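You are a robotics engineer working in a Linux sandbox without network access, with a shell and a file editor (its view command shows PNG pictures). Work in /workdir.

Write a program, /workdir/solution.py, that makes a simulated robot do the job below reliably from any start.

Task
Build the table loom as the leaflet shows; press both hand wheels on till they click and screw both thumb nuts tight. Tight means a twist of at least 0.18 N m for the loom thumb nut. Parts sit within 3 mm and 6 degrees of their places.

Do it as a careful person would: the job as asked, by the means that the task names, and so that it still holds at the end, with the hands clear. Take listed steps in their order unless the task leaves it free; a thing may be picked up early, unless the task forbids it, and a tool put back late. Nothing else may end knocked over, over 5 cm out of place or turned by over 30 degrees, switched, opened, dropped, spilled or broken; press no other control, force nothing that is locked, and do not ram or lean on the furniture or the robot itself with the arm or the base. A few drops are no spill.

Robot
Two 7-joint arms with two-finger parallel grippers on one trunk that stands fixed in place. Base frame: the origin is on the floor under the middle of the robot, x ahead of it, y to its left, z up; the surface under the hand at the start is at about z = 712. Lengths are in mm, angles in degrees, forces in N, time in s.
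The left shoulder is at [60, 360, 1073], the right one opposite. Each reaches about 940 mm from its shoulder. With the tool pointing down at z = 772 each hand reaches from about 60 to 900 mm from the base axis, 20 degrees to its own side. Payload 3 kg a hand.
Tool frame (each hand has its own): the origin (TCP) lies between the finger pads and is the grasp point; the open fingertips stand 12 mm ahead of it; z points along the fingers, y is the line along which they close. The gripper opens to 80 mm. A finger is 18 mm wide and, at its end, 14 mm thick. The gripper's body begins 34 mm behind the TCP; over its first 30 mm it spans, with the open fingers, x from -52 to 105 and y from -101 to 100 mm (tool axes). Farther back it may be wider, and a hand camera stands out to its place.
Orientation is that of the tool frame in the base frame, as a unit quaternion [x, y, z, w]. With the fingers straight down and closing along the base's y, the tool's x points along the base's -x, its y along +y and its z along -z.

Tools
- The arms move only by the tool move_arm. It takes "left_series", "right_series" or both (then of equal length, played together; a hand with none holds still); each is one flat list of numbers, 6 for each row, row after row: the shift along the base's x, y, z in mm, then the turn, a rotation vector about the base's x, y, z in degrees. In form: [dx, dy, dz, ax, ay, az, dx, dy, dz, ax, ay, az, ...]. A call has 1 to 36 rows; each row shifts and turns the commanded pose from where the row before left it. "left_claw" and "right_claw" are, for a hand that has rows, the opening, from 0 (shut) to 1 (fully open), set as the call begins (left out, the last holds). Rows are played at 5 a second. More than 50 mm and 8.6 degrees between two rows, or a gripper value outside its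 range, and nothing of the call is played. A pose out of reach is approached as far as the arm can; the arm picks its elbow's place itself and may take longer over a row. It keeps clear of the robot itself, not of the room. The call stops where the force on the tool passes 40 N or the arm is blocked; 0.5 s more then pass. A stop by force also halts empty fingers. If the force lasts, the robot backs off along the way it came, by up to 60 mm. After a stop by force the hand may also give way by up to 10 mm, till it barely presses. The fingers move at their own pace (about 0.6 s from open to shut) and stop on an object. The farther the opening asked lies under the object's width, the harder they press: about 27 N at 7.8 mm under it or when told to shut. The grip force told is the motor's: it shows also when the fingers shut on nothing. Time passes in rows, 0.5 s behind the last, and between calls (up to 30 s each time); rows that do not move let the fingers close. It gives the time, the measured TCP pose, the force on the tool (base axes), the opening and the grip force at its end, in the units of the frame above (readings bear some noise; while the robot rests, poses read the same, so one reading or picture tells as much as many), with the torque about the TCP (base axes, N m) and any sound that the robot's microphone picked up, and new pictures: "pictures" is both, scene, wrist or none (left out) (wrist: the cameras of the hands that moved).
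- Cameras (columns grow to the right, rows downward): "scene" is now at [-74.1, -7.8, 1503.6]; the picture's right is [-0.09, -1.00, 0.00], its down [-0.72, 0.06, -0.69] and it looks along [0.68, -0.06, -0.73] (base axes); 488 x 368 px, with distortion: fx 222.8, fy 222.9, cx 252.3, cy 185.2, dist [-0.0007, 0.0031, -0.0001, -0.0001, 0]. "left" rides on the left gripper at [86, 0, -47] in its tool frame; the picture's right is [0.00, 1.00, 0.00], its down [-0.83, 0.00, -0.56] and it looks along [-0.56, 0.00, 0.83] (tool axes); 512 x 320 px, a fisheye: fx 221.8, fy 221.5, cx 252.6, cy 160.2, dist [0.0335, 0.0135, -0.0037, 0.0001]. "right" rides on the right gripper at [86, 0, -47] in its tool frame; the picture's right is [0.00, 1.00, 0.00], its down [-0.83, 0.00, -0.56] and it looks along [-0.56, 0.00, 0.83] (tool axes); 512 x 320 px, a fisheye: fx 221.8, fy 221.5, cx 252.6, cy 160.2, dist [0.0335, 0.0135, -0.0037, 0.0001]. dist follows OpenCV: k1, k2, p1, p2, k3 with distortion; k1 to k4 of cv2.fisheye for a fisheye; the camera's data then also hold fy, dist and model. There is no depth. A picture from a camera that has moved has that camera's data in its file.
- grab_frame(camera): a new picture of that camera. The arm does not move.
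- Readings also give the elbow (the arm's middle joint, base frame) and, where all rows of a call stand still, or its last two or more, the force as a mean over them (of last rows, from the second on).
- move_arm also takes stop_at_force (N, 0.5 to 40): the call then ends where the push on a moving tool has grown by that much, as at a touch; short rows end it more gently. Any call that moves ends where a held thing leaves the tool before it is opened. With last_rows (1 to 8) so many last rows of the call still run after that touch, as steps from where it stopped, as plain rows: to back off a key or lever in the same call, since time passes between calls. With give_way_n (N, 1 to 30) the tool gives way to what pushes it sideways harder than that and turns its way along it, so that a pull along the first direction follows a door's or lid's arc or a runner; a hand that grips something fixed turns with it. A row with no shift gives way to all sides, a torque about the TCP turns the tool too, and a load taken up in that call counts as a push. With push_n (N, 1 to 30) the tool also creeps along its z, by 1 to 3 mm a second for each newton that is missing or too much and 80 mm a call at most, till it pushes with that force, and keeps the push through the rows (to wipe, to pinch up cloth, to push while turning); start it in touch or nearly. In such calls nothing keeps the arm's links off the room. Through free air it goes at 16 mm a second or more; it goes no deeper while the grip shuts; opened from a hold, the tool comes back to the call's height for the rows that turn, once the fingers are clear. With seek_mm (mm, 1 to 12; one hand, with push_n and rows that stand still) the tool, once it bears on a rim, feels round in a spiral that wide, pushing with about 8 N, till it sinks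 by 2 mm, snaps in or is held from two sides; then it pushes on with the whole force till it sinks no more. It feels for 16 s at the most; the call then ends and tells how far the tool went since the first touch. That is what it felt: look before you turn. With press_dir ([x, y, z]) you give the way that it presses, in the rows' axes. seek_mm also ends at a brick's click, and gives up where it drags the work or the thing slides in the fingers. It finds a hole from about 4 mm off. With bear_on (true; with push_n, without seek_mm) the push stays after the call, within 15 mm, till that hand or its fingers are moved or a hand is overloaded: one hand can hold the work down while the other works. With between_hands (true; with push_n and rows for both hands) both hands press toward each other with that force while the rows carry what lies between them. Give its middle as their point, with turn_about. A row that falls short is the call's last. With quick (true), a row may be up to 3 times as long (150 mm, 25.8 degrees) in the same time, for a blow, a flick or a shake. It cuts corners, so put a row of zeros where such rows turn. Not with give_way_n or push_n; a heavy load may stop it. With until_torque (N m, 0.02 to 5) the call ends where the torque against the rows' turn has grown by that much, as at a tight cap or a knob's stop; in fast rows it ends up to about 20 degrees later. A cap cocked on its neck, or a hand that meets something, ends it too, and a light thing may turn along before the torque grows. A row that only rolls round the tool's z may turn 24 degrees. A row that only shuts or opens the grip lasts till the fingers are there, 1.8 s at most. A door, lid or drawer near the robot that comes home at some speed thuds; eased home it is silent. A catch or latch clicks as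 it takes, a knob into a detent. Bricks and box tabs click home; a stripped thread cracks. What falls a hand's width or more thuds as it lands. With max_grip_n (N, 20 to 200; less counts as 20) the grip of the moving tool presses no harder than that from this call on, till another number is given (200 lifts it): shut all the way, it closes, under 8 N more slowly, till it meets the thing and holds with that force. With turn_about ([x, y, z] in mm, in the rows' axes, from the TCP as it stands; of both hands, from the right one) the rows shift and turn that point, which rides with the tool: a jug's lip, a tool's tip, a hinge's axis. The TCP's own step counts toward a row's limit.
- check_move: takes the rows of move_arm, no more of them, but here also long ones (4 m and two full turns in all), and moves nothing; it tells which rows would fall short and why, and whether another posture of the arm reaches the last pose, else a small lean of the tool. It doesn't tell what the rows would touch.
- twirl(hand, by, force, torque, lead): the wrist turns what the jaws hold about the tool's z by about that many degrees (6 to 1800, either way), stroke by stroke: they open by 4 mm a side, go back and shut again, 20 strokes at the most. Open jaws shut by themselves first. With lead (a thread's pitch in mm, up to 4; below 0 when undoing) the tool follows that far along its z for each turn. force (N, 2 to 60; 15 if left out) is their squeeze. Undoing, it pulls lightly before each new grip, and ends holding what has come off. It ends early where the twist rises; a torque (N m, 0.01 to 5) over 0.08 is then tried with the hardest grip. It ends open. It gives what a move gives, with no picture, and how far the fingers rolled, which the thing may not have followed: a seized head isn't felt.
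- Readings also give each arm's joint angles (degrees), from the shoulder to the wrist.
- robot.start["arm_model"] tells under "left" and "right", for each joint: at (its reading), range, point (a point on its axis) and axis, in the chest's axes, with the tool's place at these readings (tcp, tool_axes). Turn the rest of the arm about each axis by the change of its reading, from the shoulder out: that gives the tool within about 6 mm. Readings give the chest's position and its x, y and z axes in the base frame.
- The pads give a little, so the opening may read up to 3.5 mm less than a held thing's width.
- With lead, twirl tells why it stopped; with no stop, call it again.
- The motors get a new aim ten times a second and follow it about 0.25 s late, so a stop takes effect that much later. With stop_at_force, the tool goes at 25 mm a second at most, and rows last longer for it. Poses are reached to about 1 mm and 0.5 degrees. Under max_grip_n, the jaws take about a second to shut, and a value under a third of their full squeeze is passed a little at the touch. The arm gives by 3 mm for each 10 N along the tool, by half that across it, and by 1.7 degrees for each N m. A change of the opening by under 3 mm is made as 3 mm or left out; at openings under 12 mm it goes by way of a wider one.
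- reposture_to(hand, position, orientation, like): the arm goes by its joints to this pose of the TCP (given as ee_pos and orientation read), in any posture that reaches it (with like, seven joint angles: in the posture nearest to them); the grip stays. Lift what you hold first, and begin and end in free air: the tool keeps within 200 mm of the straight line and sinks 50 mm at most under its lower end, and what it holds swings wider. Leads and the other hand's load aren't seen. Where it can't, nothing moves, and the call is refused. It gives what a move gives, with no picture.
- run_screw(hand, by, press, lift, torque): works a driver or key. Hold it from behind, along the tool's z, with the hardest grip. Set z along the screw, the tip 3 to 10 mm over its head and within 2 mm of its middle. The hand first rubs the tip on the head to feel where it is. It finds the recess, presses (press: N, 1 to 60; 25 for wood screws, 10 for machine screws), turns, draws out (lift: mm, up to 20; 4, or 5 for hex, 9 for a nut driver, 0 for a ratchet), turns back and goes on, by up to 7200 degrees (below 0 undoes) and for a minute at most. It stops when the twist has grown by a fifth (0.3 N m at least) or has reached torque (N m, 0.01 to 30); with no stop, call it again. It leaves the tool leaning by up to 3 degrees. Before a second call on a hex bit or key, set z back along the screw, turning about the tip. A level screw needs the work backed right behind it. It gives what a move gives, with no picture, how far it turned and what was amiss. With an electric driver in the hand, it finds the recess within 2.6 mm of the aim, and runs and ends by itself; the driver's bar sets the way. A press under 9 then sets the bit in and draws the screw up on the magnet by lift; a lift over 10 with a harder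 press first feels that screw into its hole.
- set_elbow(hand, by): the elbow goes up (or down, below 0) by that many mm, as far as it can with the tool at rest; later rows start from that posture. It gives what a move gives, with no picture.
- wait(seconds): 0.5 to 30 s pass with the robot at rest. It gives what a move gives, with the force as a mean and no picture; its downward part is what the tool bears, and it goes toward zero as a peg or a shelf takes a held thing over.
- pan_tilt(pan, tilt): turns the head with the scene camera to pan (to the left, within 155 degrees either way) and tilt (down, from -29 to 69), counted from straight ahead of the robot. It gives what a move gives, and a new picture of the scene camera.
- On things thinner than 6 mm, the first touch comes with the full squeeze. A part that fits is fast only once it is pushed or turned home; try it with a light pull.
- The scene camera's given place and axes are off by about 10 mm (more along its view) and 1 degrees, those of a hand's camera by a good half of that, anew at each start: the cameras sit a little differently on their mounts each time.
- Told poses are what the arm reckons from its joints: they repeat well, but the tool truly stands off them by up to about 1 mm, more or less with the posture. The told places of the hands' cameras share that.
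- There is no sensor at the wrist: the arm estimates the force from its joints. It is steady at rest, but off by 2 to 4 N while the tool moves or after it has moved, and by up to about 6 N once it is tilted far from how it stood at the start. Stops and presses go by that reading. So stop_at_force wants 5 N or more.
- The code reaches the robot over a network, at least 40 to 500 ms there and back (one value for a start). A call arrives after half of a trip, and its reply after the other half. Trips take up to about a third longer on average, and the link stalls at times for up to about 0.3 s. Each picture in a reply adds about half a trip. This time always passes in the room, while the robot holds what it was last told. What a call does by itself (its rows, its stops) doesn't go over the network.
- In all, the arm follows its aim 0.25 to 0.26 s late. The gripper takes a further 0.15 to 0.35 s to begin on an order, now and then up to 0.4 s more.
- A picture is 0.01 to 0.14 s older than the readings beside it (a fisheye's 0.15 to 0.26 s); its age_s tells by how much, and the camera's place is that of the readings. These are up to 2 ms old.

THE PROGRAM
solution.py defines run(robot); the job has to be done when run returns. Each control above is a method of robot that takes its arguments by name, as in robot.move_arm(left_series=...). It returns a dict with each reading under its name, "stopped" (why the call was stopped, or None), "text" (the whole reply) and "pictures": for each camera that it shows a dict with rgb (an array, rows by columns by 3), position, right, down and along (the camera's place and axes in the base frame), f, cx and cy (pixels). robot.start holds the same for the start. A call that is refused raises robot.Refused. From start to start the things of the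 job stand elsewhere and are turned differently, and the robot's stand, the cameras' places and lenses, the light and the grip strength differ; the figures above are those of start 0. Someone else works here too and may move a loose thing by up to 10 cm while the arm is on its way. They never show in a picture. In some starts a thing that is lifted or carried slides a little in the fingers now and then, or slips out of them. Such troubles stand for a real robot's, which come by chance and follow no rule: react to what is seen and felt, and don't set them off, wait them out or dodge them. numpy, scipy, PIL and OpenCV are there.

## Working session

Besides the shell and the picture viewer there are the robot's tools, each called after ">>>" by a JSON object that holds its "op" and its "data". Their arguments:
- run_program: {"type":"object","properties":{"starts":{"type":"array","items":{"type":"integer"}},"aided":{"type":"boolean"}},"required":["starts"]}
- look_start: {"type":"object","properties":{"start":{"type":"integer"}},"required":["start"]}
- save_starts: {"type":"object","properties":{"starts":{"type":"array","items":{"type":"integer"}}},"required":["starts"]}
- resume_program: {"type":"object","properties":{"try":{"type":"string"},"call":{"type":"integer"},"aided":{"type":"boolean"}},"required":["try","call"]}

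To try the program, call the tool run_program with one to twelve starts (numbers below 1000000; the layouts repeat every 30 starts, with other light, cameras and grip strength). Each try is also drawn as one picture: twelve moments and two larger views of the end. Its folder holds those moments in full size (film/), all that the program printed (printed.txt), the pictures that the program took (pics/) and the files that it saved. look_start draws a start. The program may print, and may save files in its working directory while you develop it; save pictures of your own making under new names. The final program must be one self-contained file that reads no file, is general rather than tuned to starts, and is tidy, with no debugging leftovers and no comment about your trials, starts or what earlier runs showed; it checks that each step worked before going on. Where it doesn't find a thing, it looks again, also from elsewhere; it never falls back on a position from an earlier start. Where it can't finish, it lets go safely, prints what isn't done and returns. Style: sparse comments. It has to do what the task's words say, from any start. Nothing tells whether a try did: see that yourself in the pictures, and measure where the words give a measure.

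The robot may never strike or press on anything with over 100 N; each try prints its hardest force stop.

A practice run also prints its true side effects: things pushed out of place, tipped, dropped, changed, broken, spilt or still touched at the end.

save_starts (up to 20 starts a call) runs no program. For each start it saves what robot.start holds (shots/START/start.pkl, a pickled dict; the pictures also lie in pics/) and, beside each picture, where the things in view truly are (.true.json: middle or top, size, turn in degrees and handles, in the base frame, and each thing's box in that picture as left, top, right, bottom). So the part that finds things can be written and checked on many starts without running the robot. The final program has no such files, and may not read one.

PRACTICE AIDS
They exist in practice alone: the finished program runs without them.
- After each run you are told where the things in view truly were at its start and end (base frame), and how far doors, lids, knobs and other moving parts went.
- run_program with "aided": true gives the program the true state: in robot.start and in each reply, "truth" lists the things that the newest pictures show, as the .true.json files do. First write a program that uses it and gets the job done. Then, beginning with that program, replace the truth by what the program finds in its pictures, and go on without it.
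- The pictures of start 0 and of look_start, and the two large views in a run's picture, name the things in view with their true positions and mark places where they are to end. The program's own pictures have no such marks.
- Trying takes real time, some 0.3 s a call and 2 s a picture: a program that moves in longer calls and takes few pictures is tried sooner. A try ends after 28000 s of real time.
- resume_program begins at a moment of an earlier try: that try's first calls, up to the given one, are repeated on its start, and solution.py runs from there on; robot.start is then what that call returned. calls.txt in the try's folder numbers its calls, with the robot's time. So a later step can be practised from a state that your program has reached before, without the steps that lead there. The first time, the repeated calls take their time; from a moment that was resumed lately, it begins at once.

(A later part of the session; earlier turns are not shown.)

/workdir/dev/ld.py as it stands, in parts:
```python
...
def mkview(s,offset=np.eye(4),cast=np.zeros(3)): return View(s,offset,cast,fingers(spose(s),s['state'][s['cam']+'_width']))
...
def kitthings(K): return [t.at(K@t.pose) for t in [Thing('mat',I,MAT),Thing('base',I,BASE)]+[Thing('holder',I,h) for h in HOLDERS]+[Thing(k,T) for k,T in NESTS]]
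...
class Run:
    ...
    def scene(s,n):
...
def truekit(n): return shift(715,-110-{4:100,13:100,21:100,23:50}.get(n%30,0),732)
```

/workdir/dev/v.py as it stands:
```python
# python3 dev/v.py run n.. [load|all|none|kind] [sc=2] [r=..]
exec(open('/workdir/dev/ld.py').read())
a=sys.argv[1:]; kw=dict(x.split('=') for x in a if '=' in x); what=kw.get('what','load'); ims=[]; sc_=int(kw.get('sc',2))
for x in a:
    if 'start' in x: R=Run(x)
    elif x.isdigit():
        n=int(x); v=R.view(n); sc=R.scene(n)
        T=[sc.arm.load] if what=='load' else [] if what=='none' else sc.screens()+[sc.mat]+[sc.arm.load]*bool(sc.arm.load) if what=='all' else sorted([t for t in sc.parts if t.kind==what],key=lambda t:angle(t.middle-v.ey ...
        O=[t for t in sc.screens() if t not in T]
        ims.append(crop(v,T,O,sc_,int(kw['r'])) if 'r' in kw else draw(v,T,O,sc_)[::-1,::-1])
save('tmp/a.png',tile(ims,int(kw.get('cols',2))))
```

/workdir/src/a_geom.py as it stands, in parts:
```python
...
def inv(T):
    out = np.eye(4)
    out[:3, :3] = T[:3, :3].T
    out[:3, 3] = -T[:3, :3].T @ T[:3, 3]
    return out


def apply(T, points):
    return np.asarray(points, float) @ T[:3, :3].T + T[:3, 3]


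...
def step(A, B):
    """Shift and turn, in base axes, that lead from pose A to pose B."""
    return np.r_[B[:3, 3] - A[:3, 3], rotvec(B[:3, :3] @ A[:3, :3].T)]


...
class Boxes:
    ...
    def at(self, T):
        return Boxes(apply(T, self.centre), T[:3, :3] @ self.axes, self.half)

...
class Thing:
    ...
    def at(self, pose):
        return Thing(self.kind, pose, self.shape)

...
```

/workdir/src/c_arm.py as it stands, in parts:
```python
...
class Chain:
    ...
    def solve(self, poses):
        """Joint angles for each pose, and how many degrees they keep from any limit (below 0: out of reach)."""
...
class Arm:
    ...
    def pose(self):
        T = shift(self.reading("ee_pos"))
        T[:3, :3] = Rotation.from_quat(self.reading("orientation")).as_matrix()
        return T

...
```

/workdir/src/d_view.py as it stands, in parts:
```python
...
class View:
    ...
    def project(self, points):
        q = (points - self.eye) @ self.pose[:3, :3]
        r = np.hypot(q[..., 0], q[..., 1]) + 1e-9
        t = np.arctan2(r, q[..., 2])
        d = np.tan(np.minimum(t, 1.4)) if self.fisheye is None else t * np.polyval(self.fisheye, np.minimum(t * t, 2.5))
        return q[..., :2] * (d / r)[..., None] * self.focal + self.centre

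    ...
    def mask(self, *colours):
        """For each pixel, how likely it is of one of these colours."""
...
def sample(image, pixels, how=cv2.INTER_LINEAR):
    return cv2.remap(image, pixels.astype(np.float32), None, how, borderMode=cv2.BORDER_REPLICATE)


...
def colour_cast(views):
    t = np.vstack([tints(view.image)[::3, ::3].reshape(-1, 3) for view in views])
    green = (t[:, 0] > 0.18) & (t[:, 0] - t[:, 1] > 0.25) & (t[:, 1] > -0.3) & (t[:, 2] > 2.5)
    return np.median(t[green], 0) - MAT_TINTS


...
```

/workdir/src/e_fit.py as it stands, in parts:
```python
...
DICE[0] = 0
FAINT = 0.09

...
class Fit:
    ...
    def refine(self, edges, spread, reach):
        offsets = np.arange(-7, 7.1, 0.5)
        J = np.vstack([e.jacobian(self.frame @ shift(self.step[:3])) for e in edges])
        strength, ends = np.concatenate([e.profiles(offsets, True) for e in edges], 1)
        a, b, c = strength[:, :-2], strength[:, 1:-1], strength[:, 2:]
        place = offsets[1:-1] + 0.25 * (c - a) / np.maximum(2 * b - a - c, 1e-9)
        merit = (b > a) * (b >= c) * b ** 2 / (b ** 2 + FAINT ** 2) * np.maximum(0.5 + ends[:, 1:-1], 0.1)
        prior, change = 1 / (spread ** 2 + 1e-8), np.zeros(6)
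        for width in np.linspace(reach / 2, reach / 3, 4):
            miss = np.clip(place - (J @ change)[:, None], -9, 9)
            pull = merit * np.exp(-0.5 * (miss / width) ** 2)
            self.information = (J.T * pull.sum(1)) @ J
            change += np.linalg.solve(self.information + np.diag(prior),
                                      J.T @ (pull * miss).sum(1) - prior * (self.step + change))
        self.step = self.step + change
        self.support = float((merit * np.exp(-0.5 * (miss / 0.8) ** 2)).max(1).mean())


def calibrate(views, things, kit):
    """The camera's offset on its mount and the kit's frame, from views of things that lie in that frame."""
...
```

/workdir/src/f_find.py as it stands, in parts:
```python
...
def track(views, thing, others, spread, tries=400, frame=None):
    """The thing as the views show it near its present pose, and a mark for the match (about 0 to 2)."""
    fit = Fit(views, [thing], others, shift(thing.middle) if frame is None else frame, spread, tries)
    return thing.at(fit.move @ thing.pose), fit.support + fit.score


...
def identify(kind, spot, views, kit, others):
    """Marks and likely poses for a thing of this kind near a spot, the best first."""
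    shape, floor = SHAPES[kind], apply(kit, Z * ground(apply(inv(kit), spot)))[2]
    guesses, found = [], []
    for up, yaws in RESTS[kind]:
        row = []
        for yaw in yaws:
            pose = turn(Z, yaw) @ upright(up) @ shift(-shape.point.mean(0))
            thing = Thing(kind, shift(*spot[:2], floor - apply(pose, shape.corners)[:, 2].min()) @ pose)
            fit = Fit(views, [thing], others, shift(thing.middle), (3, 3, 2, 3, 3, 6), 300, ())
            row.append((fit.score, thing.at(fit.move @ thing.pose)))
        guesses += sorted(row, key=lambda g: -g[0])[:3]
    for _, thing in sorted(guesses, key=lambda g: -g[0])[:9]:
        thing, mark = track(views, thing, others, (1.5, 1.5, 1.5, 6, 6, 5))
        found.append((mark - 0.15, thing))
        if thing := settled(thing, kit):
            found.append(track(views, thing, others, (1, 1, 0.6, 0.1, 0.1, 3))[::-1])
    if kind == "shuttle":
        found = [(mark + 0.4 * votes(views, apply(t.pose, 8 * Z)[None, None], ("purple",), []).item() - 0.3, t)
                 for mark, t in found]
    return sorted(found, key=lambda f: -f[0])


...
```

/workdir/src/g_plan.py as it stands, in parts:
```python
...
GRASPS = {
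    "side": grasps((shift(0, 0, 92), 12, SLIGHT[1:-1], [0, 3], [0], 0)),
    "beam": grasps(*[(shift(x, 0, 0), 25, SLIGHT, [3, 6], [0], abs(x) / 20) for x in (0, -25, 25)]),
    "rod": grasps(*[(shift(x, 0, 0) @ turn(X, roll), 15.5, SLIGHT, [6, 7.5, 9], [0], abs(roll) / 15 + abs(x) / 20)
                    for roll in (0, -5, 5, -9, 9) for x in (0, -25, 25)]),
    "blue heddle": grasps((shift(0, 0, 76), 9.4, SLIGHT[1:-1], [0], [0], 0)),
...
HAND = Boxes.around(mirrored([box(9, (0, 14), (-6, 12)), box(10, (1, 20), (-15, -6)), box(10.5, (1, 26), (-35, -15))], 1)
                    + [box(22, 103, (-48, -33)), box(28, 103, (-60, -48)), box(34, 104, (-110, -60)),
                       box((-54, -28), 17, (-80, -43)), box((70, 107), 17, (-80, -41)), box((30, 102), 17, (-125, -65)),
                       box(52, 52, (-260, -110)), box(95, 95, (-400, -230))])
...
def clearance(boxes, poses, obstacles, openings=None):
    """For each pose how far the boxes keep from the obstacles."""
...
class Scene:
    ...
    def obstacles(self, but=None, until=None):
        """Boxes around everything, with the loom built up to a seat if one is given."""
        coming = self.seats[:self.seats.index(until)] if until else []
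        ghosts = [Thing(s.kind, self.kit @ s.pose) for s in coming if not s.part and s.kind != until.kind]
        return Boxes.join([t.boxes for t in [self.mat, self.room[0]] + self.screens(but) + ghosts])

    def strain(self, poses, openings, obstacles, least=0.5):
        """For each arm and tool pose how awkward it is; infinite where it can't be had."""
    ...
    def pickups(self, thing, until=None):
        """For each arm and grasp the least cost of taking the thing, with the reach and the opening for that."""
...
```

```bash
cd /workdir; grep -n TROUBLE runs/015_start1[02]/log.txt | cut -c1-110; n=$(grep -m1 "no grip" runs/015_start10/log.txt | awk '{print $1}'); ./L 015_start10 $((n-18)) $((n+50)) "kit \|====="
```

```text
runs/015_start10/log.txt:216: 261  377.8   !! TROUBLE no grip on the key
runs/015_start10/log.txt:251: 302  443.7   !! TROUBLE the key is not as last seen
runs/015_start10/log.txt:260: 310  457.1   !! TROUBLE lost the key
runs/015_start10/log.txt:283: 335  510.3   !! TROUBLE no grip on the key
runs/015_start10/log.txt:298: 355  543.5   !! TROUBLE no grip on the key
runs/015_start10/log.txt:313: 375  576.6   !! TROUBLE no grip on the key
runs/015_start10/log.txt:383: 460  703.5   !! TROUBLE the left hand did not get through: out of reach
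runs/015_start10/log.txt:417: 496  746.9  !! TROUBLE no hold on the loom
runs/015_start10/log.txt:490: 572  838.0  !! TROUBLE no hold on the loom
runs/015_start10/log.txt:501: 580  850.4  !! TROUBLE no hold on the loom
runs/015_start10/log.txt:512: 588  863.5  !! TROUBLE no hold on the loom
runs/015_start10/log.txt:523: 596  875.6  !! TROUBLE no hold on the loom
runs/015_start10/log.txt:534: 604  889.0  !! TROUBLE no hold on the loom
runs/015_start10/log.txt:575: 642  938.5  !! TROUBLE the wheel does not click
runs/015_start12/log.txt:345: 403  664.3  !! TROUBLE no hold on the loom
runs/015_start12/log.txt:356: 411  678.5  !! TROUBLE no hold on the loom
runs/015_start12/log.txt:367: 419  692.5  !! TROUBLE no hold on the loom
runs/015_start12/log.txt:378: 427  707.2  !! TROUBLE no hold on the loom
runs/015_start12/log.txt:389: 435  721.1  !! TROUBLE no hold on the loom
runs/015_start12/log.txt:400: 443  736.1  !! TROUBLE no hold on the loom
247 . r [655.7 -210.7 795.1] F [0.6 4.7 4.1] w 17.9 
247 lower -> -1.17
247 let_go right [0 0 1.0]
250 track key (v250) mark 1.43 [0.4 0.4 -1.2 -1.3 0.2 0.2] TRUE err[-0.7 1.6 -0.5] yaw 90.3/90 tilt 1.3/0
250 check_seat -> True
250 carry key[-105.2 76.2 -0.6] (far left key,far right key)
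250 plan -> r c5.2 w18 o44 pick(l29 y-26 m27) put(l30 y90 m27) hold[4.0 0 11.9] far right key
250 grasp key[-105.2 76.2 -0.6] move
254 track key (v254) mark 1.21 [0.3 0.3 -0.5 -0.5 0.6 -0.2] TRUE err[0.5 0.1 1.2] yaw 128.7/128 tilt 0.8/0
259 . r [607.3 -29.9 770.3] F [0.7 3.5 2.3] w 44.1 touch
261 !! TROUBLE no grip on the key
261 carry key[-104.9 76.5 -1.1] (far left key,far right key)
261 inspect key[-104.9 76.5 -1.1]
265 track key (v265) mark 1.33 [1.7 1.3 -1.5 0 -2.9 -0.5] TRUE err[1.9 0.2 0.1] yaw 128.3/128 tilt 2.4/0
269 track key (v265,v269) mark 1.27 [-0.6 1.5 -1.6 0.9 -0.6 0] TRUE err[0.1 -0.4 0.9] yaw 128.5/128 tilt 0.4/0
269 identify (v265,v269) key[-105.5 78.0 -2.5] mark 1.29 rival 0.79 up [0 0 1.0]
269 inspect -> key[-105.5 78.0 -2.5] up[0 0 1.0]TRUE err[0.1 -0.4 1.1] yaw 128.5/128 tilt 0/0
269 plan -> r c7.2 w18 o25 pick(l44 y128 m36) put(l45 y-90 m26) hold[5.7 0 10.7] far right key
269 grasp key[-105.5 78.0 -2.5] move
273 track key (v273) mark 1.51 [0.9 0.1 0.1 0.2 -0.2 0.2] TRUE err[-0.9 -0.2 -0.2] yaw 129.2/128 tilt 0.3/0
278 . r [605.0 -28.1 740.9] F [1.6 2.2 1.3] w 25.5 
280 . r [605.0 -28.3 766.6] F [1.9 1.3 -0.7] w 18.2 
280 put right [60.0 -100.0 51.0] [0 0 19.0]
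285 track key (v285) mark 1.88 [0.2 0.5 1.0 0 0.1 0.1] TRUE err[0.8 0.3 -0.8] yaw 90.3/90 tilt 0.2/0
285 track key (v285) mark 1.99 [0.4 0.5 1.1 0 -1.2 0] TRUE err[0.8 0.3 -0.8] yaw 90.3/90 tilt 1.4/0
290 track key (v290) mark 1.83 [0 0.5 -1.0 -0.1 0 0.1] TRUE err[0.7 -0.9 -0.3] yaw 90.2/90 tilt 0.1/1
290 track key (v290) mark 1.82 [0.6 0.5 -1.7 -0.1 -2.5 0.1] TRUE err[0.7 -1.4 0.3] yaw 90.2/90 tilt 2.6/1
295 . r [775.8 -218.4 792.2] F [-1.2 3.3 2.5] w 18.2 touch
295 lower -> -0.98
295 let_go right [0 0 1.0]
298 track key (v298) mark 2.11 [0.3 0.1 -4.0 -0.1 1.1 0] TRUE err[0.3 0.4 -3.6] yaw 90.2/90 tilt 1.1/0
298 check_seat -> False !!
298 carry key[-118.5 -41.4 -0.8] (far left key)
298 plan -> l c4.9 w26 o42 pick(l15 y19 m25) put(l15 y-149 m48) hold[0 0.5 7.9] ('stage', [-170.0, 290.0, -1.0], 0)
298 grasp key[-118.5 -41.4 -0.8] move
302 track key (v302) mark 0.14 [-1.2 -1.4 -0.2 0 0 0.2] TRUE err[-2.4 82.0 3.4] yaw 109.3/80 tilt 0/89
302 !! TROUBLE the key is not as last seen
302 carry key[-118.5 -41.4 -0.8] (far left key)
302 inspect key[-118.5 -41.4 -0.8]
306 track key (v306) mark 0.14 [-0.6 -0.4 -0.4 1.6 -0.5 -0.8] TRUE err[-2.3 83.0 4.5] yaw 108.3/81 tilt 1.7/90
310 track key (v306,v310) mark 0.13 [0.2 0 0.1 -0.9 -0.9 0.1] TRUE err[-0.7 83.6 4.3] yaw 109.1/81 tilt 1.3/90
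310 identify (v306,v310) key[-121.3 -38.1 -0.6] mark 0.23 rival 0.22 up [0 0 1.0]
310 !! TROUBLE lost the key
310 search key key[-118.5 -41.4 -0.8]
```

```bash
cd /workdir; n=$(grep -m1 "no hold" runs/015_start12/log.txt | awk '{print $1}'); ./L 015_start12 $((n-10)) $((n+8)); n=$(grep -m1 "no hold" runs/015_start10/log.txt | awk '{print $1}'); ./L 015_start10 $((n-10)) $((n+2)); ./L 015_start14 34 46 kit
```

```text
393 . r [629.9 -213.1 769.2] F [-3.6 -0.5 0.6] w 39.5 touch
393 lower -> -0.54
393 let_go right [-1.0 0 0]
396 kit [716.0 -112.1 733.6] yaw 02 by [0.3 -0.6 0.1]
396 track wheel (v396) mark 0.24 [0 0.2 -0.1 -0.1 0.1 -0.5] TRUE err[-4.0 -203.0 1.5] yaw 179.6/90 tilt 15.0/91
396 check_seat -> False !!
396 ===== right wheel cpu 58
396 press right wheel
397 . r [598.2 -212.9 859.5] F [-1.2 0.4 1.2] w 46.6 
398 . r [776.0 -111.8 885.8] F [-0.6 1.5 0.3] w 30.6 
399 . r [775.7 -112.9 872.2] F [-1.6 1.3 1.7] w 30.6 
400 . r [776.2 -111.8 870.8] F [-0.8 0.2 0.4] w 30.6 
401 . r [776.2 -111.7 872.1] F [-3.3 -0.5 -1.1] w 30.6 
402 . r [776.0 -113.0 871.8] F [-0.1 0.8 0] w 30.6 
403 . r [776.4 -112.5 866.8] F [-0.9 1.2 1.8] w 30.6 touch
403 !! TROUBLE no hold on the loom
403 ===== right wheel cpu 59
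403 press right wheel
404 . r [775.9 -113.3 896.7] F [-0.1 0.1 -0.8] w 30.6 
405 . r [775.6 -112.9 896.3] F [-1.0 1.1 0] w 30.6 
406 . r [775.6 -112.8 886.0] F [-0.8 -1.2 1.1] w 30.6 
407 . r [775.8 -112.5 871.5] F [-1.1 1.6 -0.1] w 30.6 
408 . r [775.7 -111.9 871.6] F [0.2 0.7 0.7] w 30.6 
409 . r [776.6 -112.1 871.8] F [-2.1 0.1 -0.3] w 30.6 
410 . r [776.1 -112.1 871.9] F [-0.6 -0.9 0.5] w 30.6 
411 . r [776.7 -112.4 866.7] F [0.2 -0.2 1.3] w 30.6 touch
411 !! TROUBLE no hold on the loom
411 ===== right wheel cpu 59
411 press right wheel
486 . r [636.1 -6.6 769.6] F [-1.4 1.7 -0.6] w 39.1 
486 lower -> -2.08
486 let_go right [-1.0 0 0]
489 kit [715.0 -111.3 733.3] yaw -0.12 by [0.2 -0.1 0.1]
489 track wheel (v489) mark 1.49 [6.4 0.3 -0.5 0 0 -1.1] TRUE err[2.6 0.1 2.0] yaw 178.7/89 tilt 30.0/92
489 check_seat -> False !!
489 ===== left wheel cpu 97
489 press left wheel
490 . r [604.5 -7.0 859.5] F [1.8 0 -0.3] w 46.0 
491 . r [775.6 -112.2 886.0] F [0.8 2.5 -0.9] w 30.0 
492 . r [774.6 -110.9 870.0] F [1.9 3.9 0.2] w 30.0 
493 . r [775.9 -112.9 871.7] F [0 2.9 0.3] w 30.0 
494 . r [774.2 -110.3 871.4] F [0.5 1.7 0.1] w 30.0 
495 . r [775.4 -111.9 871.1] F [0.6 1.9 0.7] w 30.0 
496 . r [775.4 -112.1 867.0] F [1.4 2.6 1.1] w 30.0 touch
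496 !! TROUBLE no hold on the loom
496 ===== left wheel cpu 97
496 press left wheel
497 . r [774.7 -111.7 896.4] F [0.1 2.0 -1.0] w 30.0 
498 . r [775.0 -111.7 896.6] F [1.1 2.1 -0.3] w 30.0 
34 track side (v5,v3) mark 1.30 [0.2 -0.7 0.2 -0.4 0 -0.2] TRUE err[-0.7 -1.1 1.4] yaw 179.9/0 tilt 0.4/0
34 track side (v9,v3,v7) mark 1.18 [0 -0.8 0.8 -0.1 -0.2 -0.1] TRUE err[-0.8 -1.1 1.9] yaw 180.0/0 tilt 0.1/0
34 track beam (v26,v30,v24) mark 1.56 [0.3 0.3 0.2 -0.1 0.3 -0.2] TRUE err[-0.5 0 0.7] yaw 179.9/90 tilt 0.4/90
34 track beam (v26,v30,v22) mark 1.64 [0.5 0.2 0.2 0 0.1 -0.1] TRUE err[-0.3 -0.1 0.6] yaw 179.9/90 tilt 0.1/90
34 track wheel (v24,v28,v34) mark 1.74 [0.3 0.1 -0.1 0 -0.7 0.3] TRUE err[-0.3 -0.8 0.6] yaw 0.3/90 tilt 0.6/90
34 track wheel (v24,v34,v22) mark 1.68 [-0.2 0.3 0.3 0 0 1.0] TRUE err[-0.7 -60.6 0.9] yaw 1.0/90 tilt 0/90
34 track rod (v22,v26,v20) mark 1.92 [-0.2 0.1 0.4 0 0.2 -0.2] TRUE err[-0.7 -0.2 0.9] yaw 179.8/90 tilt 0.3/90
34 track rod (v22,v20,v26) mark 1.88 [-0.5 0.3 0.8 0 0.1 0] TRUE err[-0.9 0 1.2] yaw 0/90 tilt 0.2/90
34 track yellow heddle (v9,v13,v7) mark 1.46 [0 -0.6 0.1 -0.6 0.3 0] TRUE err[-0.7 -0.9 1.1] yaw 180.0/90 tilt 0.7/0
34 track blue heddle (v9,v13,v7) mark 1.31 [-0.1 -0.7 0.4 -0.4 0.3 -0.1] TRUE err[-0.9 -1.0 1.4] yaw 180.0/90 tilt 0.5/0
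34 track bar (v11,v28,v15) mark 1.38 [0.1 -0.3 0.4 0 -0.5 -0.1] TRUE err[-0.6 -0.7 1.1] yaw 90.0/0 tilt 0.4/0
34 identify (v7,v11,v17) key[-146.0 166.7 -0.9] mark 1.39 rival 0.97 up [0 0 1.0]
34 identify (v7,v5,v11) key[-219.5 238.8 -6.7] mark 1.34 rival 1.19 up [0 0 1.0]
34 identify (v11,v17,v3) key[-217.0 166.8 -6.2] mark 1.22 rival 0.89 up [0 0 1.0]
34 identify (v3) key[-121.7 396.4 -7.4] mark 1.70 rival 1.22 up [0.2 0 1.0]
34 identify (v22,v24,v34) key[-228.7 -349.0 -10.2] mark 0.52 rival 0.48 up [0 1.0 0]
34 identify (v5,v7,v17) key[-222.5 339.6 -7.1] mark 0.53 rival 0.39 up [0 0 1.0]
34 identify (v28,v11,v34) key[-235.9 -58.5 -7.0] mark 0.50 rival 0.39 up [0 0 1.0]
34 discover -> key[-121.7 396.4 -7.4] key[-146.0 166.7 -0.9] key[-219.5 238.8 -6.7] key[-217.0 166.8 -6.2]
34 identify (v24,v28,v34) nut[-199.6 -211.6 -7.3] mark 1.66 rival 1.64 up [0 0 1.0]
34 identify (v22,v20,v34) nut[-104.5 -346.8 -6.9] mark 1.79 rival 1.49 up [0 0 1.0]
34 discover -> nut[-104.5 -346.8 -6.9] nut[-199.6 -211.6 -7.3]
34 identify (v28,v13,v32) shuttle[-116.2 -57.5 -5.4] mark 1.98 rival 1.12 up [0 0 -1.0]
34 discover -> shuttle[-116.2 -57.5 -5.4]
34 ===== near side cpu 22
34 inspect key[-146.0 166.7 -0.9]
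36 track key (v36) mark 1.66 [-0.9 -0.1 -2.4 -0.9 -2.9 0.4] TRUE err[-1.8 -1.3 -1.0] yaw 23.8/24 tilt 3.0/0
38 track key (v36,v38) mark 1.32 [-0.3 -0.6 -0.4 0.7 -1.5 -0.6] TRUE err[-0.8 -1.3 0.8] yaw 22.7/24 tilt 1.6/0
38 identify (v36,v38) key[-146.6 165.9 -1.1] mark 1.36 rival 0.80 up [0 0 1.0]
38 inspect -> key[-146.6 165.9 -1.1] up[0 0 1.0]TRUE err[-1.2 -1.4 1.0] yaw 23.0/24 tilt 0/0
38 inspect shuttle[-116.2 -57.5 -5.4]
40 track shuttle (v40) mark 2.36 [0 0.9 -1.2 -0.2 -0.4 0.3] TRUE err[-1.0 -0.1 -0.1] yaw 100.0/10 tilt 179.5/0
42 track shuttle (v40,v42) mark 2.01 [-0.1 0.5 -0.5 -0.1 -1.1 0.4] TRUE err[-1.0 -0.5 0.7] yaw 100.0/10 tilt 178.9/0
42 identify (v40,v42) shuttle[-116.4 -57.1 -5.9] mark 1.86 rival 0.97 up [0 0 -1.0]
42 inspect -> shuttle[-116.4 -57.1 -5.8] up[0 0 -1.0]TRUE err[-1.0 -0.5 0.7] yaw 100.0/10 tilt 178.9/0
42 carry shuttle[-116.4 -57.1 -5.8] (shuttle) aside=True
42 plan -> NONE
42 !! TROUBLE no way to take the shuttle
42 ===== near side cpu 34
42 inspect shuttle[-116.4 -57.1 -5.8]
44 track shuttle (v44) mark 1.97 [-0.9 0 -1.9 1.6 1.3 -1.1] TRUE err[-2.3 -0.6 -1.0] yaw 98.9/10 tilt 178.5/0
46 track shuttle (v44,v46) mark 1.87 [-0.1 -0.1 0.1 -0.2 -1.7 0.3] TRUE err[-0.8 -0.2 0.9] yaw 100.3/10 tilt 177.2/0
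46 identify (v44,v46) shuttle[-116.5 -57.3 -5.6] mark 1.68 rival 0.64 up [0 0 1.0]
46 inspect -> shuttle[-116.5 -57.2 -5.7] up[0 0 -1.0]TRUE err[-0.8 -0.2 0.9] yaw 100.3/10 tilt 177.2/0
46 carry shuttle[-116.5 -57.2 -5.7] (shuttle) aside=True
46 plan -> NONE
46 !! TROUBLE no way to take the shuttle
46 ===== near side cpu 44
46 inspect shuttle[-116.5 -57.2 -5.7]
```

```bash
cd /workdir; ./L 015_start12 325 396 "kit \|====="; python3 dev/v.py 015_start12 $(grep -o "track wheel (v[0-9]*)" runs/015_start12/log.txt | uniq | tr -dc '0-9\n' | sed -n '4p;6p;7p;8p') what=all
```

```text
328 . r [634.4 -6.2 769.8] F [-5.1 1.7 -0.8] w 39.0 
328 lower -> -3.69
328 let_go right [-1.0 0 0]
331 track wheel (v331) mark 1.65 [2.2 -0.1 -0.6 -0.1 -0.7 -1.7] TRUE err[1.3 -0.1 1.6] yaw 178.6/90 tilt 30.0/90
331 check_seat -> True
331 press left wheel
332 . r [602.4 -6.5 875.5] F [-0.9 0.6 -1.8] w 46.1 
333 . r [775.0 -108.7 887.8] F [-0.9 0.7 -0.4] w 30.1 
334 . r [775.0 -108.6 871.5] F [-0.9 1.7 0] w 30.1 
335 . r [775.8 -109.6 871.9] F [-1.5 2.1 1.0] w 30.1 
336 . r [775.8 -109.3 872.4] F [-1.7 1.5 0.3] w 30.1 
337 . r [774.6 -110.2 871.2] F [-1.0 0.7 -0.4] w 30.1 
338 . r [776.1 -109.3 827.8] F [-0.5 -0.1 0.7] w 30.1 
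339 . r [775.7 -109.1 827.6] F [-2.1 -0.4 0.3] w 12.0 
340 . r [775.7 -109.1 827.6] F [-3.2 -1.0 7.0] w 12.0 
341 . l [584.0 -17.3 800.4] F [0.5 0.3 -0.8] w 0 
342 . l [583.9 -16.9 770.4] F [2.3 1.3 -0.2] w 0 
343 . l [601.7 -14.4 773.4] F [1.9 1.1 -2.3] w 0 
344 . l [600.7 -17.0 773.7] F [2.2 0.9 -1.0] w 0 
345 . l [600.8 -15.6 772.7] F [1.6 0.3 -1.4] w 0 
346 . l [600.6 -15.4 773.8] F [2.0 -0.9 -1.9] w 0 
347 . l [601.3 -15.7 773.9] F [1.6 0.1 -1.6] w 0 
348 . l [602.4 -15.6 773.9] F [1.8 -0.7 -1.1] w 0 
349 . l [603.5 -14.9 772.7] F [2.4 -1.2 -0.8] w 0 
350 . l [605.0 -15.3 773.4] F [1.1 -0.6 -2.2] w 0 
351 . l [606.4 -15.5 773.5] F [1.4 -0.6 -1.6] w 0 
352 . l [607.3 -15.5 773.6] F [0.6 -0.3 -1.4] w 0 
353 . l [608.3 -15.8 773.0] F [0.5 -0.5 -1.8] w 0 
354 . l [609.1 -15.3 773.0] F [-1.3 -0.7 -2.0] w 0 
355 . l [609.7 -15.9 773.0] F [-2.6 -0.4 -1.9] w 0 
356 . l [610.1 -15.9 773.7] F [-4.9 -0.6 -1.4] w 0 
357 . l [610.8 -15.6 773.0] F [-6.3 -0.6 -0.5] w 0 
358 . l [611.8 -15.6 773.5] F [-6.9 -0.4 -1.4] w 0 
359 . l [612.3 -15.7 773.0] F [-8.3 0 -0.6] w 0 
360 . l [613.0 -15.5 773.1] F [-10.8 -0.3 -0.8] w 0 
361 . l [613.2 -15.9 773.1] F [-11.5 -0.5 -0.4] w 0 
362 . l [614.1 -15.8 772.9] F [-13.0 -0.5 0.2] w 0 
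363 . l [615.0 -15.8 773.3] F [-14.1 -0.1 1.1] w 0 heard: snap
364 . l [590.5 -15.9 772.9] F [1.2 -0.2 0.9] w 0 
365 . l [584.7 -15.0 774.0] F [0.4 0.3 -2.4] w 0 
366 . r [776.4 -109.2 827.5] F [-0.4 0.7 1.5] w 12.0 
367 . r [776.4 -109.2 827.5] F [-0.3 0.7 1.0] w 30.1 
368 . r [776.2 -109.1 887.3] F [-1.3 0.7 -1.9] w 30.1 
369 . l [419.3 539.0 998.8] F [2.2 0.2 -0.4] w 0 
369 carry wheel[-135.3 -234.1 6.0] (right wheel)
369 plan -> r c1.9 w39 o55 pick(l14 y0 m26) put(l21 y-1 m32) hold[-1.3 0 4.8] right wheel
369 grasp wheel[-135.3 -234.1 6.0] move
372 track wheel (v372) mark 1.50 [0.5 0.7 -0.1 0 0 -3.5] TRUE err[-54.7 -335.1 -23.0] yaw 176.9/90 tilt 0.2/90
377 . r [581.2 -343.4 743.8] F [-1.4 -0.4 0.8] w 55.0 
379 . r [581.0 -343.6 769.7] F [-2.9 1.4 -1.1] w 39.5 
379 put right [-83.0 -100.0 30.0] [-17.0 0 0]
383 track wheel (v383) mark 1.80 [-1.9 -0.3 1.4 0.1 1.5 0.3] TRUE err[-18.7 -200.9 20.9] yaw 0.2/90 tilt 14.7/90
383 track wheel (v383) mark 1.85 [-2.6 -0.1 1.8 0.1 4.2 0.2] TRUE err[-18.1 -200.7 20.8] yaw 0.9/90 tilt 15.3/90
388 track wheel (v388) mark 1.93 [0.1 -0.1 -0.1 0.1 0.2 0.1] TRUE err[-21.8 -202.7 2.3] yaw 0.1/90 tilt 14.7/90
388 track wheel (v388) mark 1.93 [0.1 0 -0.3 0 0.9 0.1] TRUE err[-21.9 -202.7 2.4] yaw 0.3/90 tilt 14.7/90
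393 . r [629.9 -213.1 769.2] F [-3.6 -0.5 0.6] w 39.5 touch
393 lower -> -0.54
393 let_go right [-1.0 0 0]
396 track wheel (v396) mark 0.24 [0 0.2 -0.1 -0.1 0.1 -0.5] TRUE err[-4.0 -203.0 1.5] yaw 179.6/90 tilt 15.0/91
396 check_seat -> False !!
396 press right wheel
```

View /workdir/tmp/a.png

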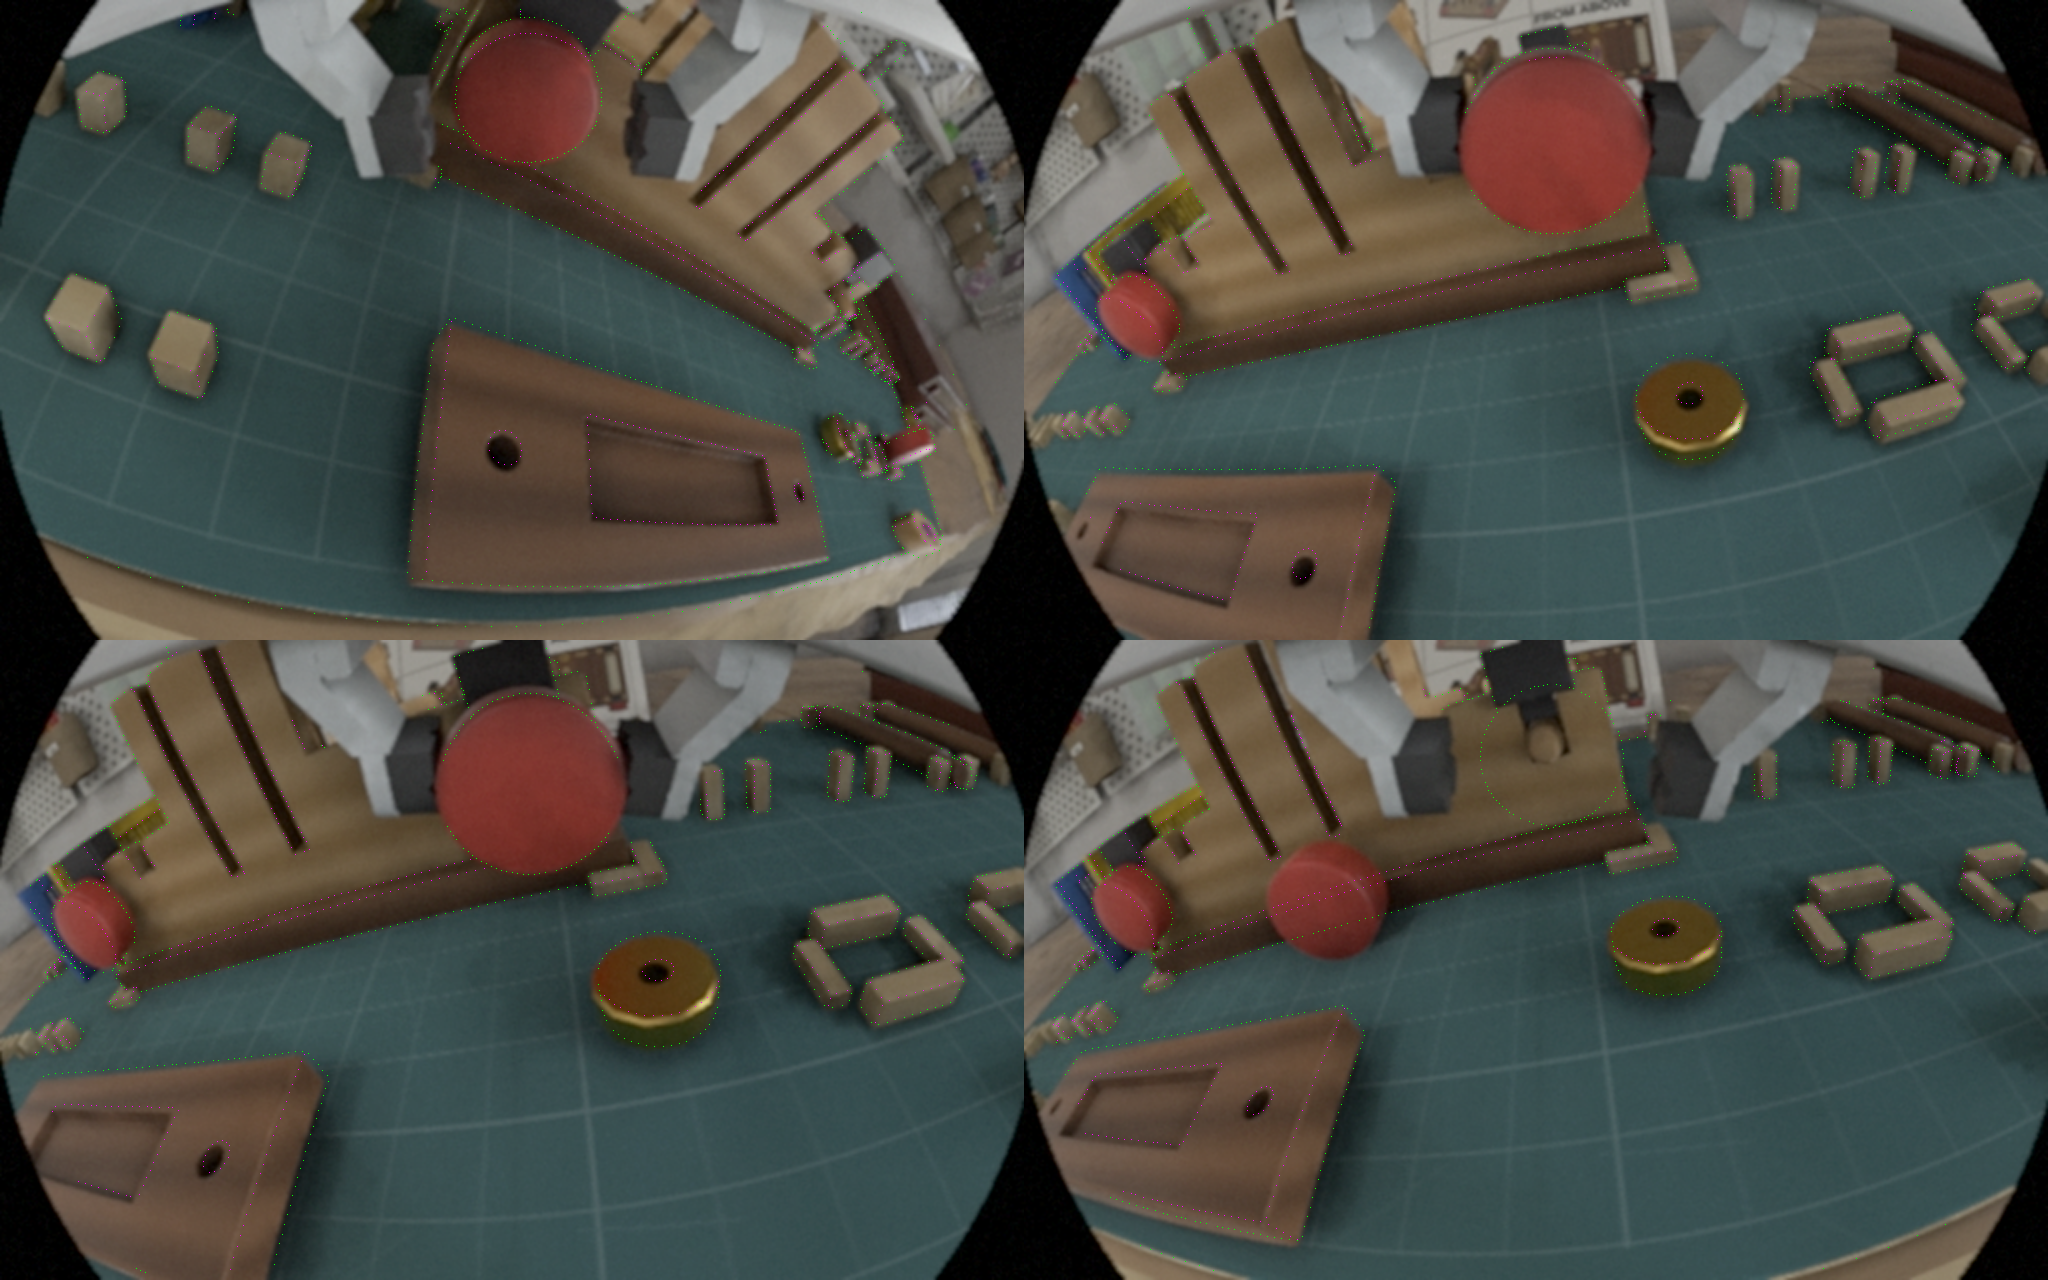

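```bash
cd /workdir; python3 - <<'EOF'
s=open('src/e_fit.py').read()
old=s[s.index("        prior, change = 1 / (spread ** 2 + 1e-8), np.zeros(6)"):s.index("        self.support = float(")]
new='''        # A seventh unknown lets all outlines swell a little, so that blur is not taken for nearness.
        J = np.c_[J, np.concatenate([e.rim for e in edges])]
        prior, change = 1 / np.r_[spread ** 2 + 1e-8, SWELL ** 2], np.zeros(7)
        for width in np.linspace(reach / 2, reach / 3, 4):
            miss = np.clip(place - (J @ change)[:, None], -9, 9)
            pull = WEIGHT * merit * np.exp(-0.5 * (miss / width) ** 2)
            information = (J.T * pull.sum(1)) @ J
            change += np.linalg.solve(information + np.diag(prior),
                                      J.T @ (pull * miss).sum(1) - prior * (np.r_[self.step, 0] + change))
        self.step, self.information = self.step + change[:6], information[:6, :6] / WEIGHT
'''
s=s.replace(old,new).replace("FAINT = 0.09","FAINT, SWELL, WEIGHT = 0.09, 0.4, 0.5")
open('src/e_fit.py','w').write(s)
s=open('src/f_find.py').read()
old=s[s.index('    if kind == "shuttle":'):s.index("    return sorted(found, key=lambda f: -f[0])")]
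s=s.replace(old,'')
s=s.replace('''    return thing.at(fit.move @ thing.pose), fit.support + fit.score
''','''    thing, mark = thing.at(fit.move @ thing.pose), fit.support + fit.score
    for view in views if thing.kind == "shuttle" else []:
        face = np.sign(thing.pose[:3, 2] @ (view.eye - thing.middle))
        yarn = sample(view.mask("purple"), view.project(apply(thing.pose, 8 * face * Z))[None, None]).item()
        mark += (0.4 * face * yarn - 0.3) / len(views)
    return thing, mark
''')
open('src/f_find.py','w').write(s)
EOF
cat > dev/t17.py <<'EOF'
exec(open('/workdir/dev/ld.py').read())
TH=kitthings(I); E=[]
for d in sorted(glob.glob('runs/014_*'))[:8]:
    S=pickle.load(open(d+'/shots.pkl','rb')); K=S[0]['K']
    for h in('left','right'):
        V=[mkview(s) for s in S if s['cam']==h]; c=colour_cast(V)
        for v in V: v.cast=c
        off,kit,sup=calibrate(V,TH,K); E.append(np.r_[step(truekit(int(d[14:])),kit),sup])
E=np.array(E); print(E[::2].mean(0),E[::2].std(0)); print(E[1::2].mean(0),E[1::2].std(0))
R=Run('015_start22'); sc=R.scene(max(R.S)); t=[t for t in sc.parts if t.kind=='yellow heddle'][0]; s=sc.seats[13]
print(sc.pickups(t)[0]); H,W,C=GRASPS[t.kind]; ob=sc.obstacles(t,s); P=sc.kit@s.pose@H
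print(sc.strain(P,W+7,ob),clearance(HAND,P,ob,W+7),[a.chain.solve(P)[1] for a in sc.arms]); print(inv(sc.kit)@sc.seats[12].part.pose,inv(sc.kit)@t.pose)
EOF
export OMP_NUM_THREADS=1 OPENBLAS_NUM_THREADS=1; python3 dev/t17.py; ./L 015_start22 456 545 "kit \|let_go\|check_seat -> True\|grasp\|carry\|put r\|put l" | awk '!(/track/ && $1==p){print} {p=/track/?$1:0}'
```

```text
[-0.19 -0.16  0.8   0.01  0.01 -0.    0.58] [0.53 0.61 0.36 0.03 0.03 0.04 0.03]
[-0.44 -0.1   1.06  0.02  0.04 -0.02  0.66] [0.67 0.5  0.3  0.02 0.04 0.04 0.02]
[[ inf 0.52 0.38 0.4  0.53 0.53 0.4  0.38 0.52  inf]
 [ inf  inf 0.96 0.51 0.6  0.6  0.51 0.95  inf  inf]]
[[inf inf inf inf inf inf inf inf inf inf]
 [inf inf inf inf inf inf inf inf inf inf]] [-3.97 -0.89 -0.45 -0.9  -0.91 -3.48 -0.9  -0.45 -0.89 -0.9 ] [array([-1.  , -1.  , -1.  , 12.38, 19.07, 19.08, 12.39, -1.  , -1.  , -1.  ]), array([19.07, 26.61, 32.26, 36.67, 40.03, 40.03, 36.67, 32.26, 26.61, 19.07])]
[[ 1.   -0.   -0.   -0.02]
 [ 0.    1.    0.   15.86]
 [ 0.   -0.    1.   23.39]
 [ 0.    0.    0.    1.  ]] [[  1.     0.01  -0.    25.2 ]
 [ -0.01   1.     0.02 170.32]
 [  0.    -0.02   1.   -13.66]
 [  0.     0.     0.     1.  ]]
456 track rod (v456) mark 1.19 [-0.5 0.8 0.3 0.1 0.5 0.2] TRUE err[0.7 1.0 2.4] yaw 0.3/90 tilt 1.1/90
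461 . r [736.1 -403.0 737.5] F [0.2 0.4 2.5] w 29.9 
463 . r [735.5 -402.9 762.3] F [-0.8 0 1.2] w 14.5 
467 track rod (v467) mark 0.47 [-0.5 0.1 -0.4 0 -0.9 0.6] TRUE err[-0.7 0.3 3.6] yaw 179.1/90 tilt 0.7/91
472 track rod (v472) mark 0.51 [0.3 -0.5 0.1 0.1 -1.5 0.6] TRUE err[-0.3 0.4 2.9] yaw 179.8/90 tilt 1.4/91
477 . r [715.7 -46.9 785.9] F [-2.3 -1.7 7.1] w 14.5 
477 lower -> 0.20
480 track rod (v480) mark 0.69 [0 0.3 0.4 0 0.3 -0.3] TRUE err[-1.5 0.3 2.7] yaw 180.0/90 tilt 0.4/90
480 check_seat -> False !!
480 ===== right rod cpu 55
480 plan -> r c2.7 w15 o31 pick(l4 y0 m32) put(l4 y0 m32) hold[0 0.8 9.0] right rod
484 track rod (v484) mark 1.37 [-1.1 0.2 0.4 0 0.5 -0.3] TRUE err[0.3 1.4 2.6] yaw 0.1/90 tilt 1.1/90
489 . r [735.4 -451.6 737.7] F [-0.6 -0.2 2.0] w 31.5 
491 . r [735.8 -451.2 762.4] F [-0.8 -0.4 1.3] w 14.5 
495 track rod (v495) mark 0.43 [0.2 0.6 -0.4 -0.1 0.5 0.3] TRUE err[-0.3 0.8 3.4] yaw 0.6/91 tilt 0.8/91
500 track rod (v500) mark 0.41 [0.2 0.6 -0.1 -0.1 -2.9 0.5] TRUE err[0.7 1.9 2.4] yaw 179.8/90 tilt 3.2/91
505 . r [715.9 -169.7 785.8] F [-1.5 1.0 2.8] w 14.5 touch
506 . r [715.9 -169.7 785.8] F [-1.0 0.3 2.7] w 14.5 touch
506 lower -> 0.69
509 track rod (v509) mark 0.55 [0.1 0.9 -2.5 0 -0.1 0.1] TRUE err[0.5 1.5 -0.4] yaw 0/90 tilt 0.2/90
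509 check_seat -> False !!
509 ===== blue heddle cpu 56
509 plan -> l c1.0 w9 o25 pick(l9 y0 m31) put(l9 y0 m18) hold[0 0 76.0] blue heddle
513 track blue heddle (v513) mark 1.65 [0.6 1.7 0.3 0.7 -0.1 -0.4] TRUE err[-0.4 0.3 -0.7] yaw 0/90 tilt 0.7/0
518 . l [739.5 115.9 793.4] F [-0.2 -0.8 0.8] w 25.1 
520 . l [739.5 115.3 818.4] F [-0.2 -0.8 -0.9] w 9.2 
524 track blue heddle (v524) mark 1.96 [0.6 0.1 -2.4 0.7 0 0] TRUE err[-1.9 0.6 1.0] yaw 0/90 tilt 0.6/1
529 track blue heddle (v529) mark 1.88 [-0.1 0.4 -1.0 0 -0.7 -0.1] TRUE err[-1.7 0.6 2.0] yaw 0/90 tilt 0.8/1
531 . l [717.0 -94.1 827.9] F [-1.2 -0.6 1.0] w 9.2 touch
532 . l [717.0 -94.2 827.8] F [-1.4 -1.2 0.9] w 9.2 touch
532 lower -> 1.61
535 track blue heddle (v535) mark 1.98 [-0.3 0.1 6.8 -0.5 -0.4 0] TRUE err[-2.8 0.3 8.0] yaw 0.1/90 tilt 0.5/0
535 check_seat -> False !!
535 ===== yellow heddle cpu 57
535 plan -> NONE
535 !! TROUBLE no way to take the yellow heddle
535 ===== yellow heddle cpu 58
535 inspect yellow heddle[24.4 168.5 24.3]
539 track yellow heddle (v539) mark 1.77 [0 3.0 0.7 2.5 -0.3 0.1] TRUE err[-0.9 1.7 0] yaw 0.3/90 tilt 2.5/0
541 track yellow heddle (v539,v541) mark 1.51 [0.7 2.3 1.3 -0.4 -0.2 -0.2] TRUE err[-0.8 0.1 1.3] yaw 179.9/90 tilt 0.5/0
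541 inspect -> yellow heddle[25.1 170.8 25.5] up[0 0 1.0]TRUE err[-0.8 0.1 1.3] yaw 179.9/90 tilt 0.5/0
541 plan -> NONE
541 !! TROUBLE no way to take the yellow heddle
541 ===== yellow heddle cpu 59
541 inspect yellow heddle[25.1 170.8 25.5]
543 track yellow heddle (v543) mark 1.35 [-0.1 -0.3 0.3 0.7 -0.1 0.1] TRUE err[-0.7 0.6 1.8] yaw 0/90 tilt 0.2/0
545 track yellow heddle (v543,v545) mark 1.47 [-1.0 -0.4 1.1 0.7 -0.3 0.2] TRUE err[-0.8 0.7 1.9] yaw 0.2/90 tilt 0.3/0
545 inspect -> yellow heddle[24.1 170.4 26.6] up[0 0 1.0]TRUE err[-0.8 0.7 1.9] yaw 0.2/90 tilt 0.3/0
545 plan -> NONE
545 !! TROUBLE no way to take the yellow heddle
545 ===== yellow heddle cpu 60
545 inspect yellow heddle[24.1 170.4 26.6]
```

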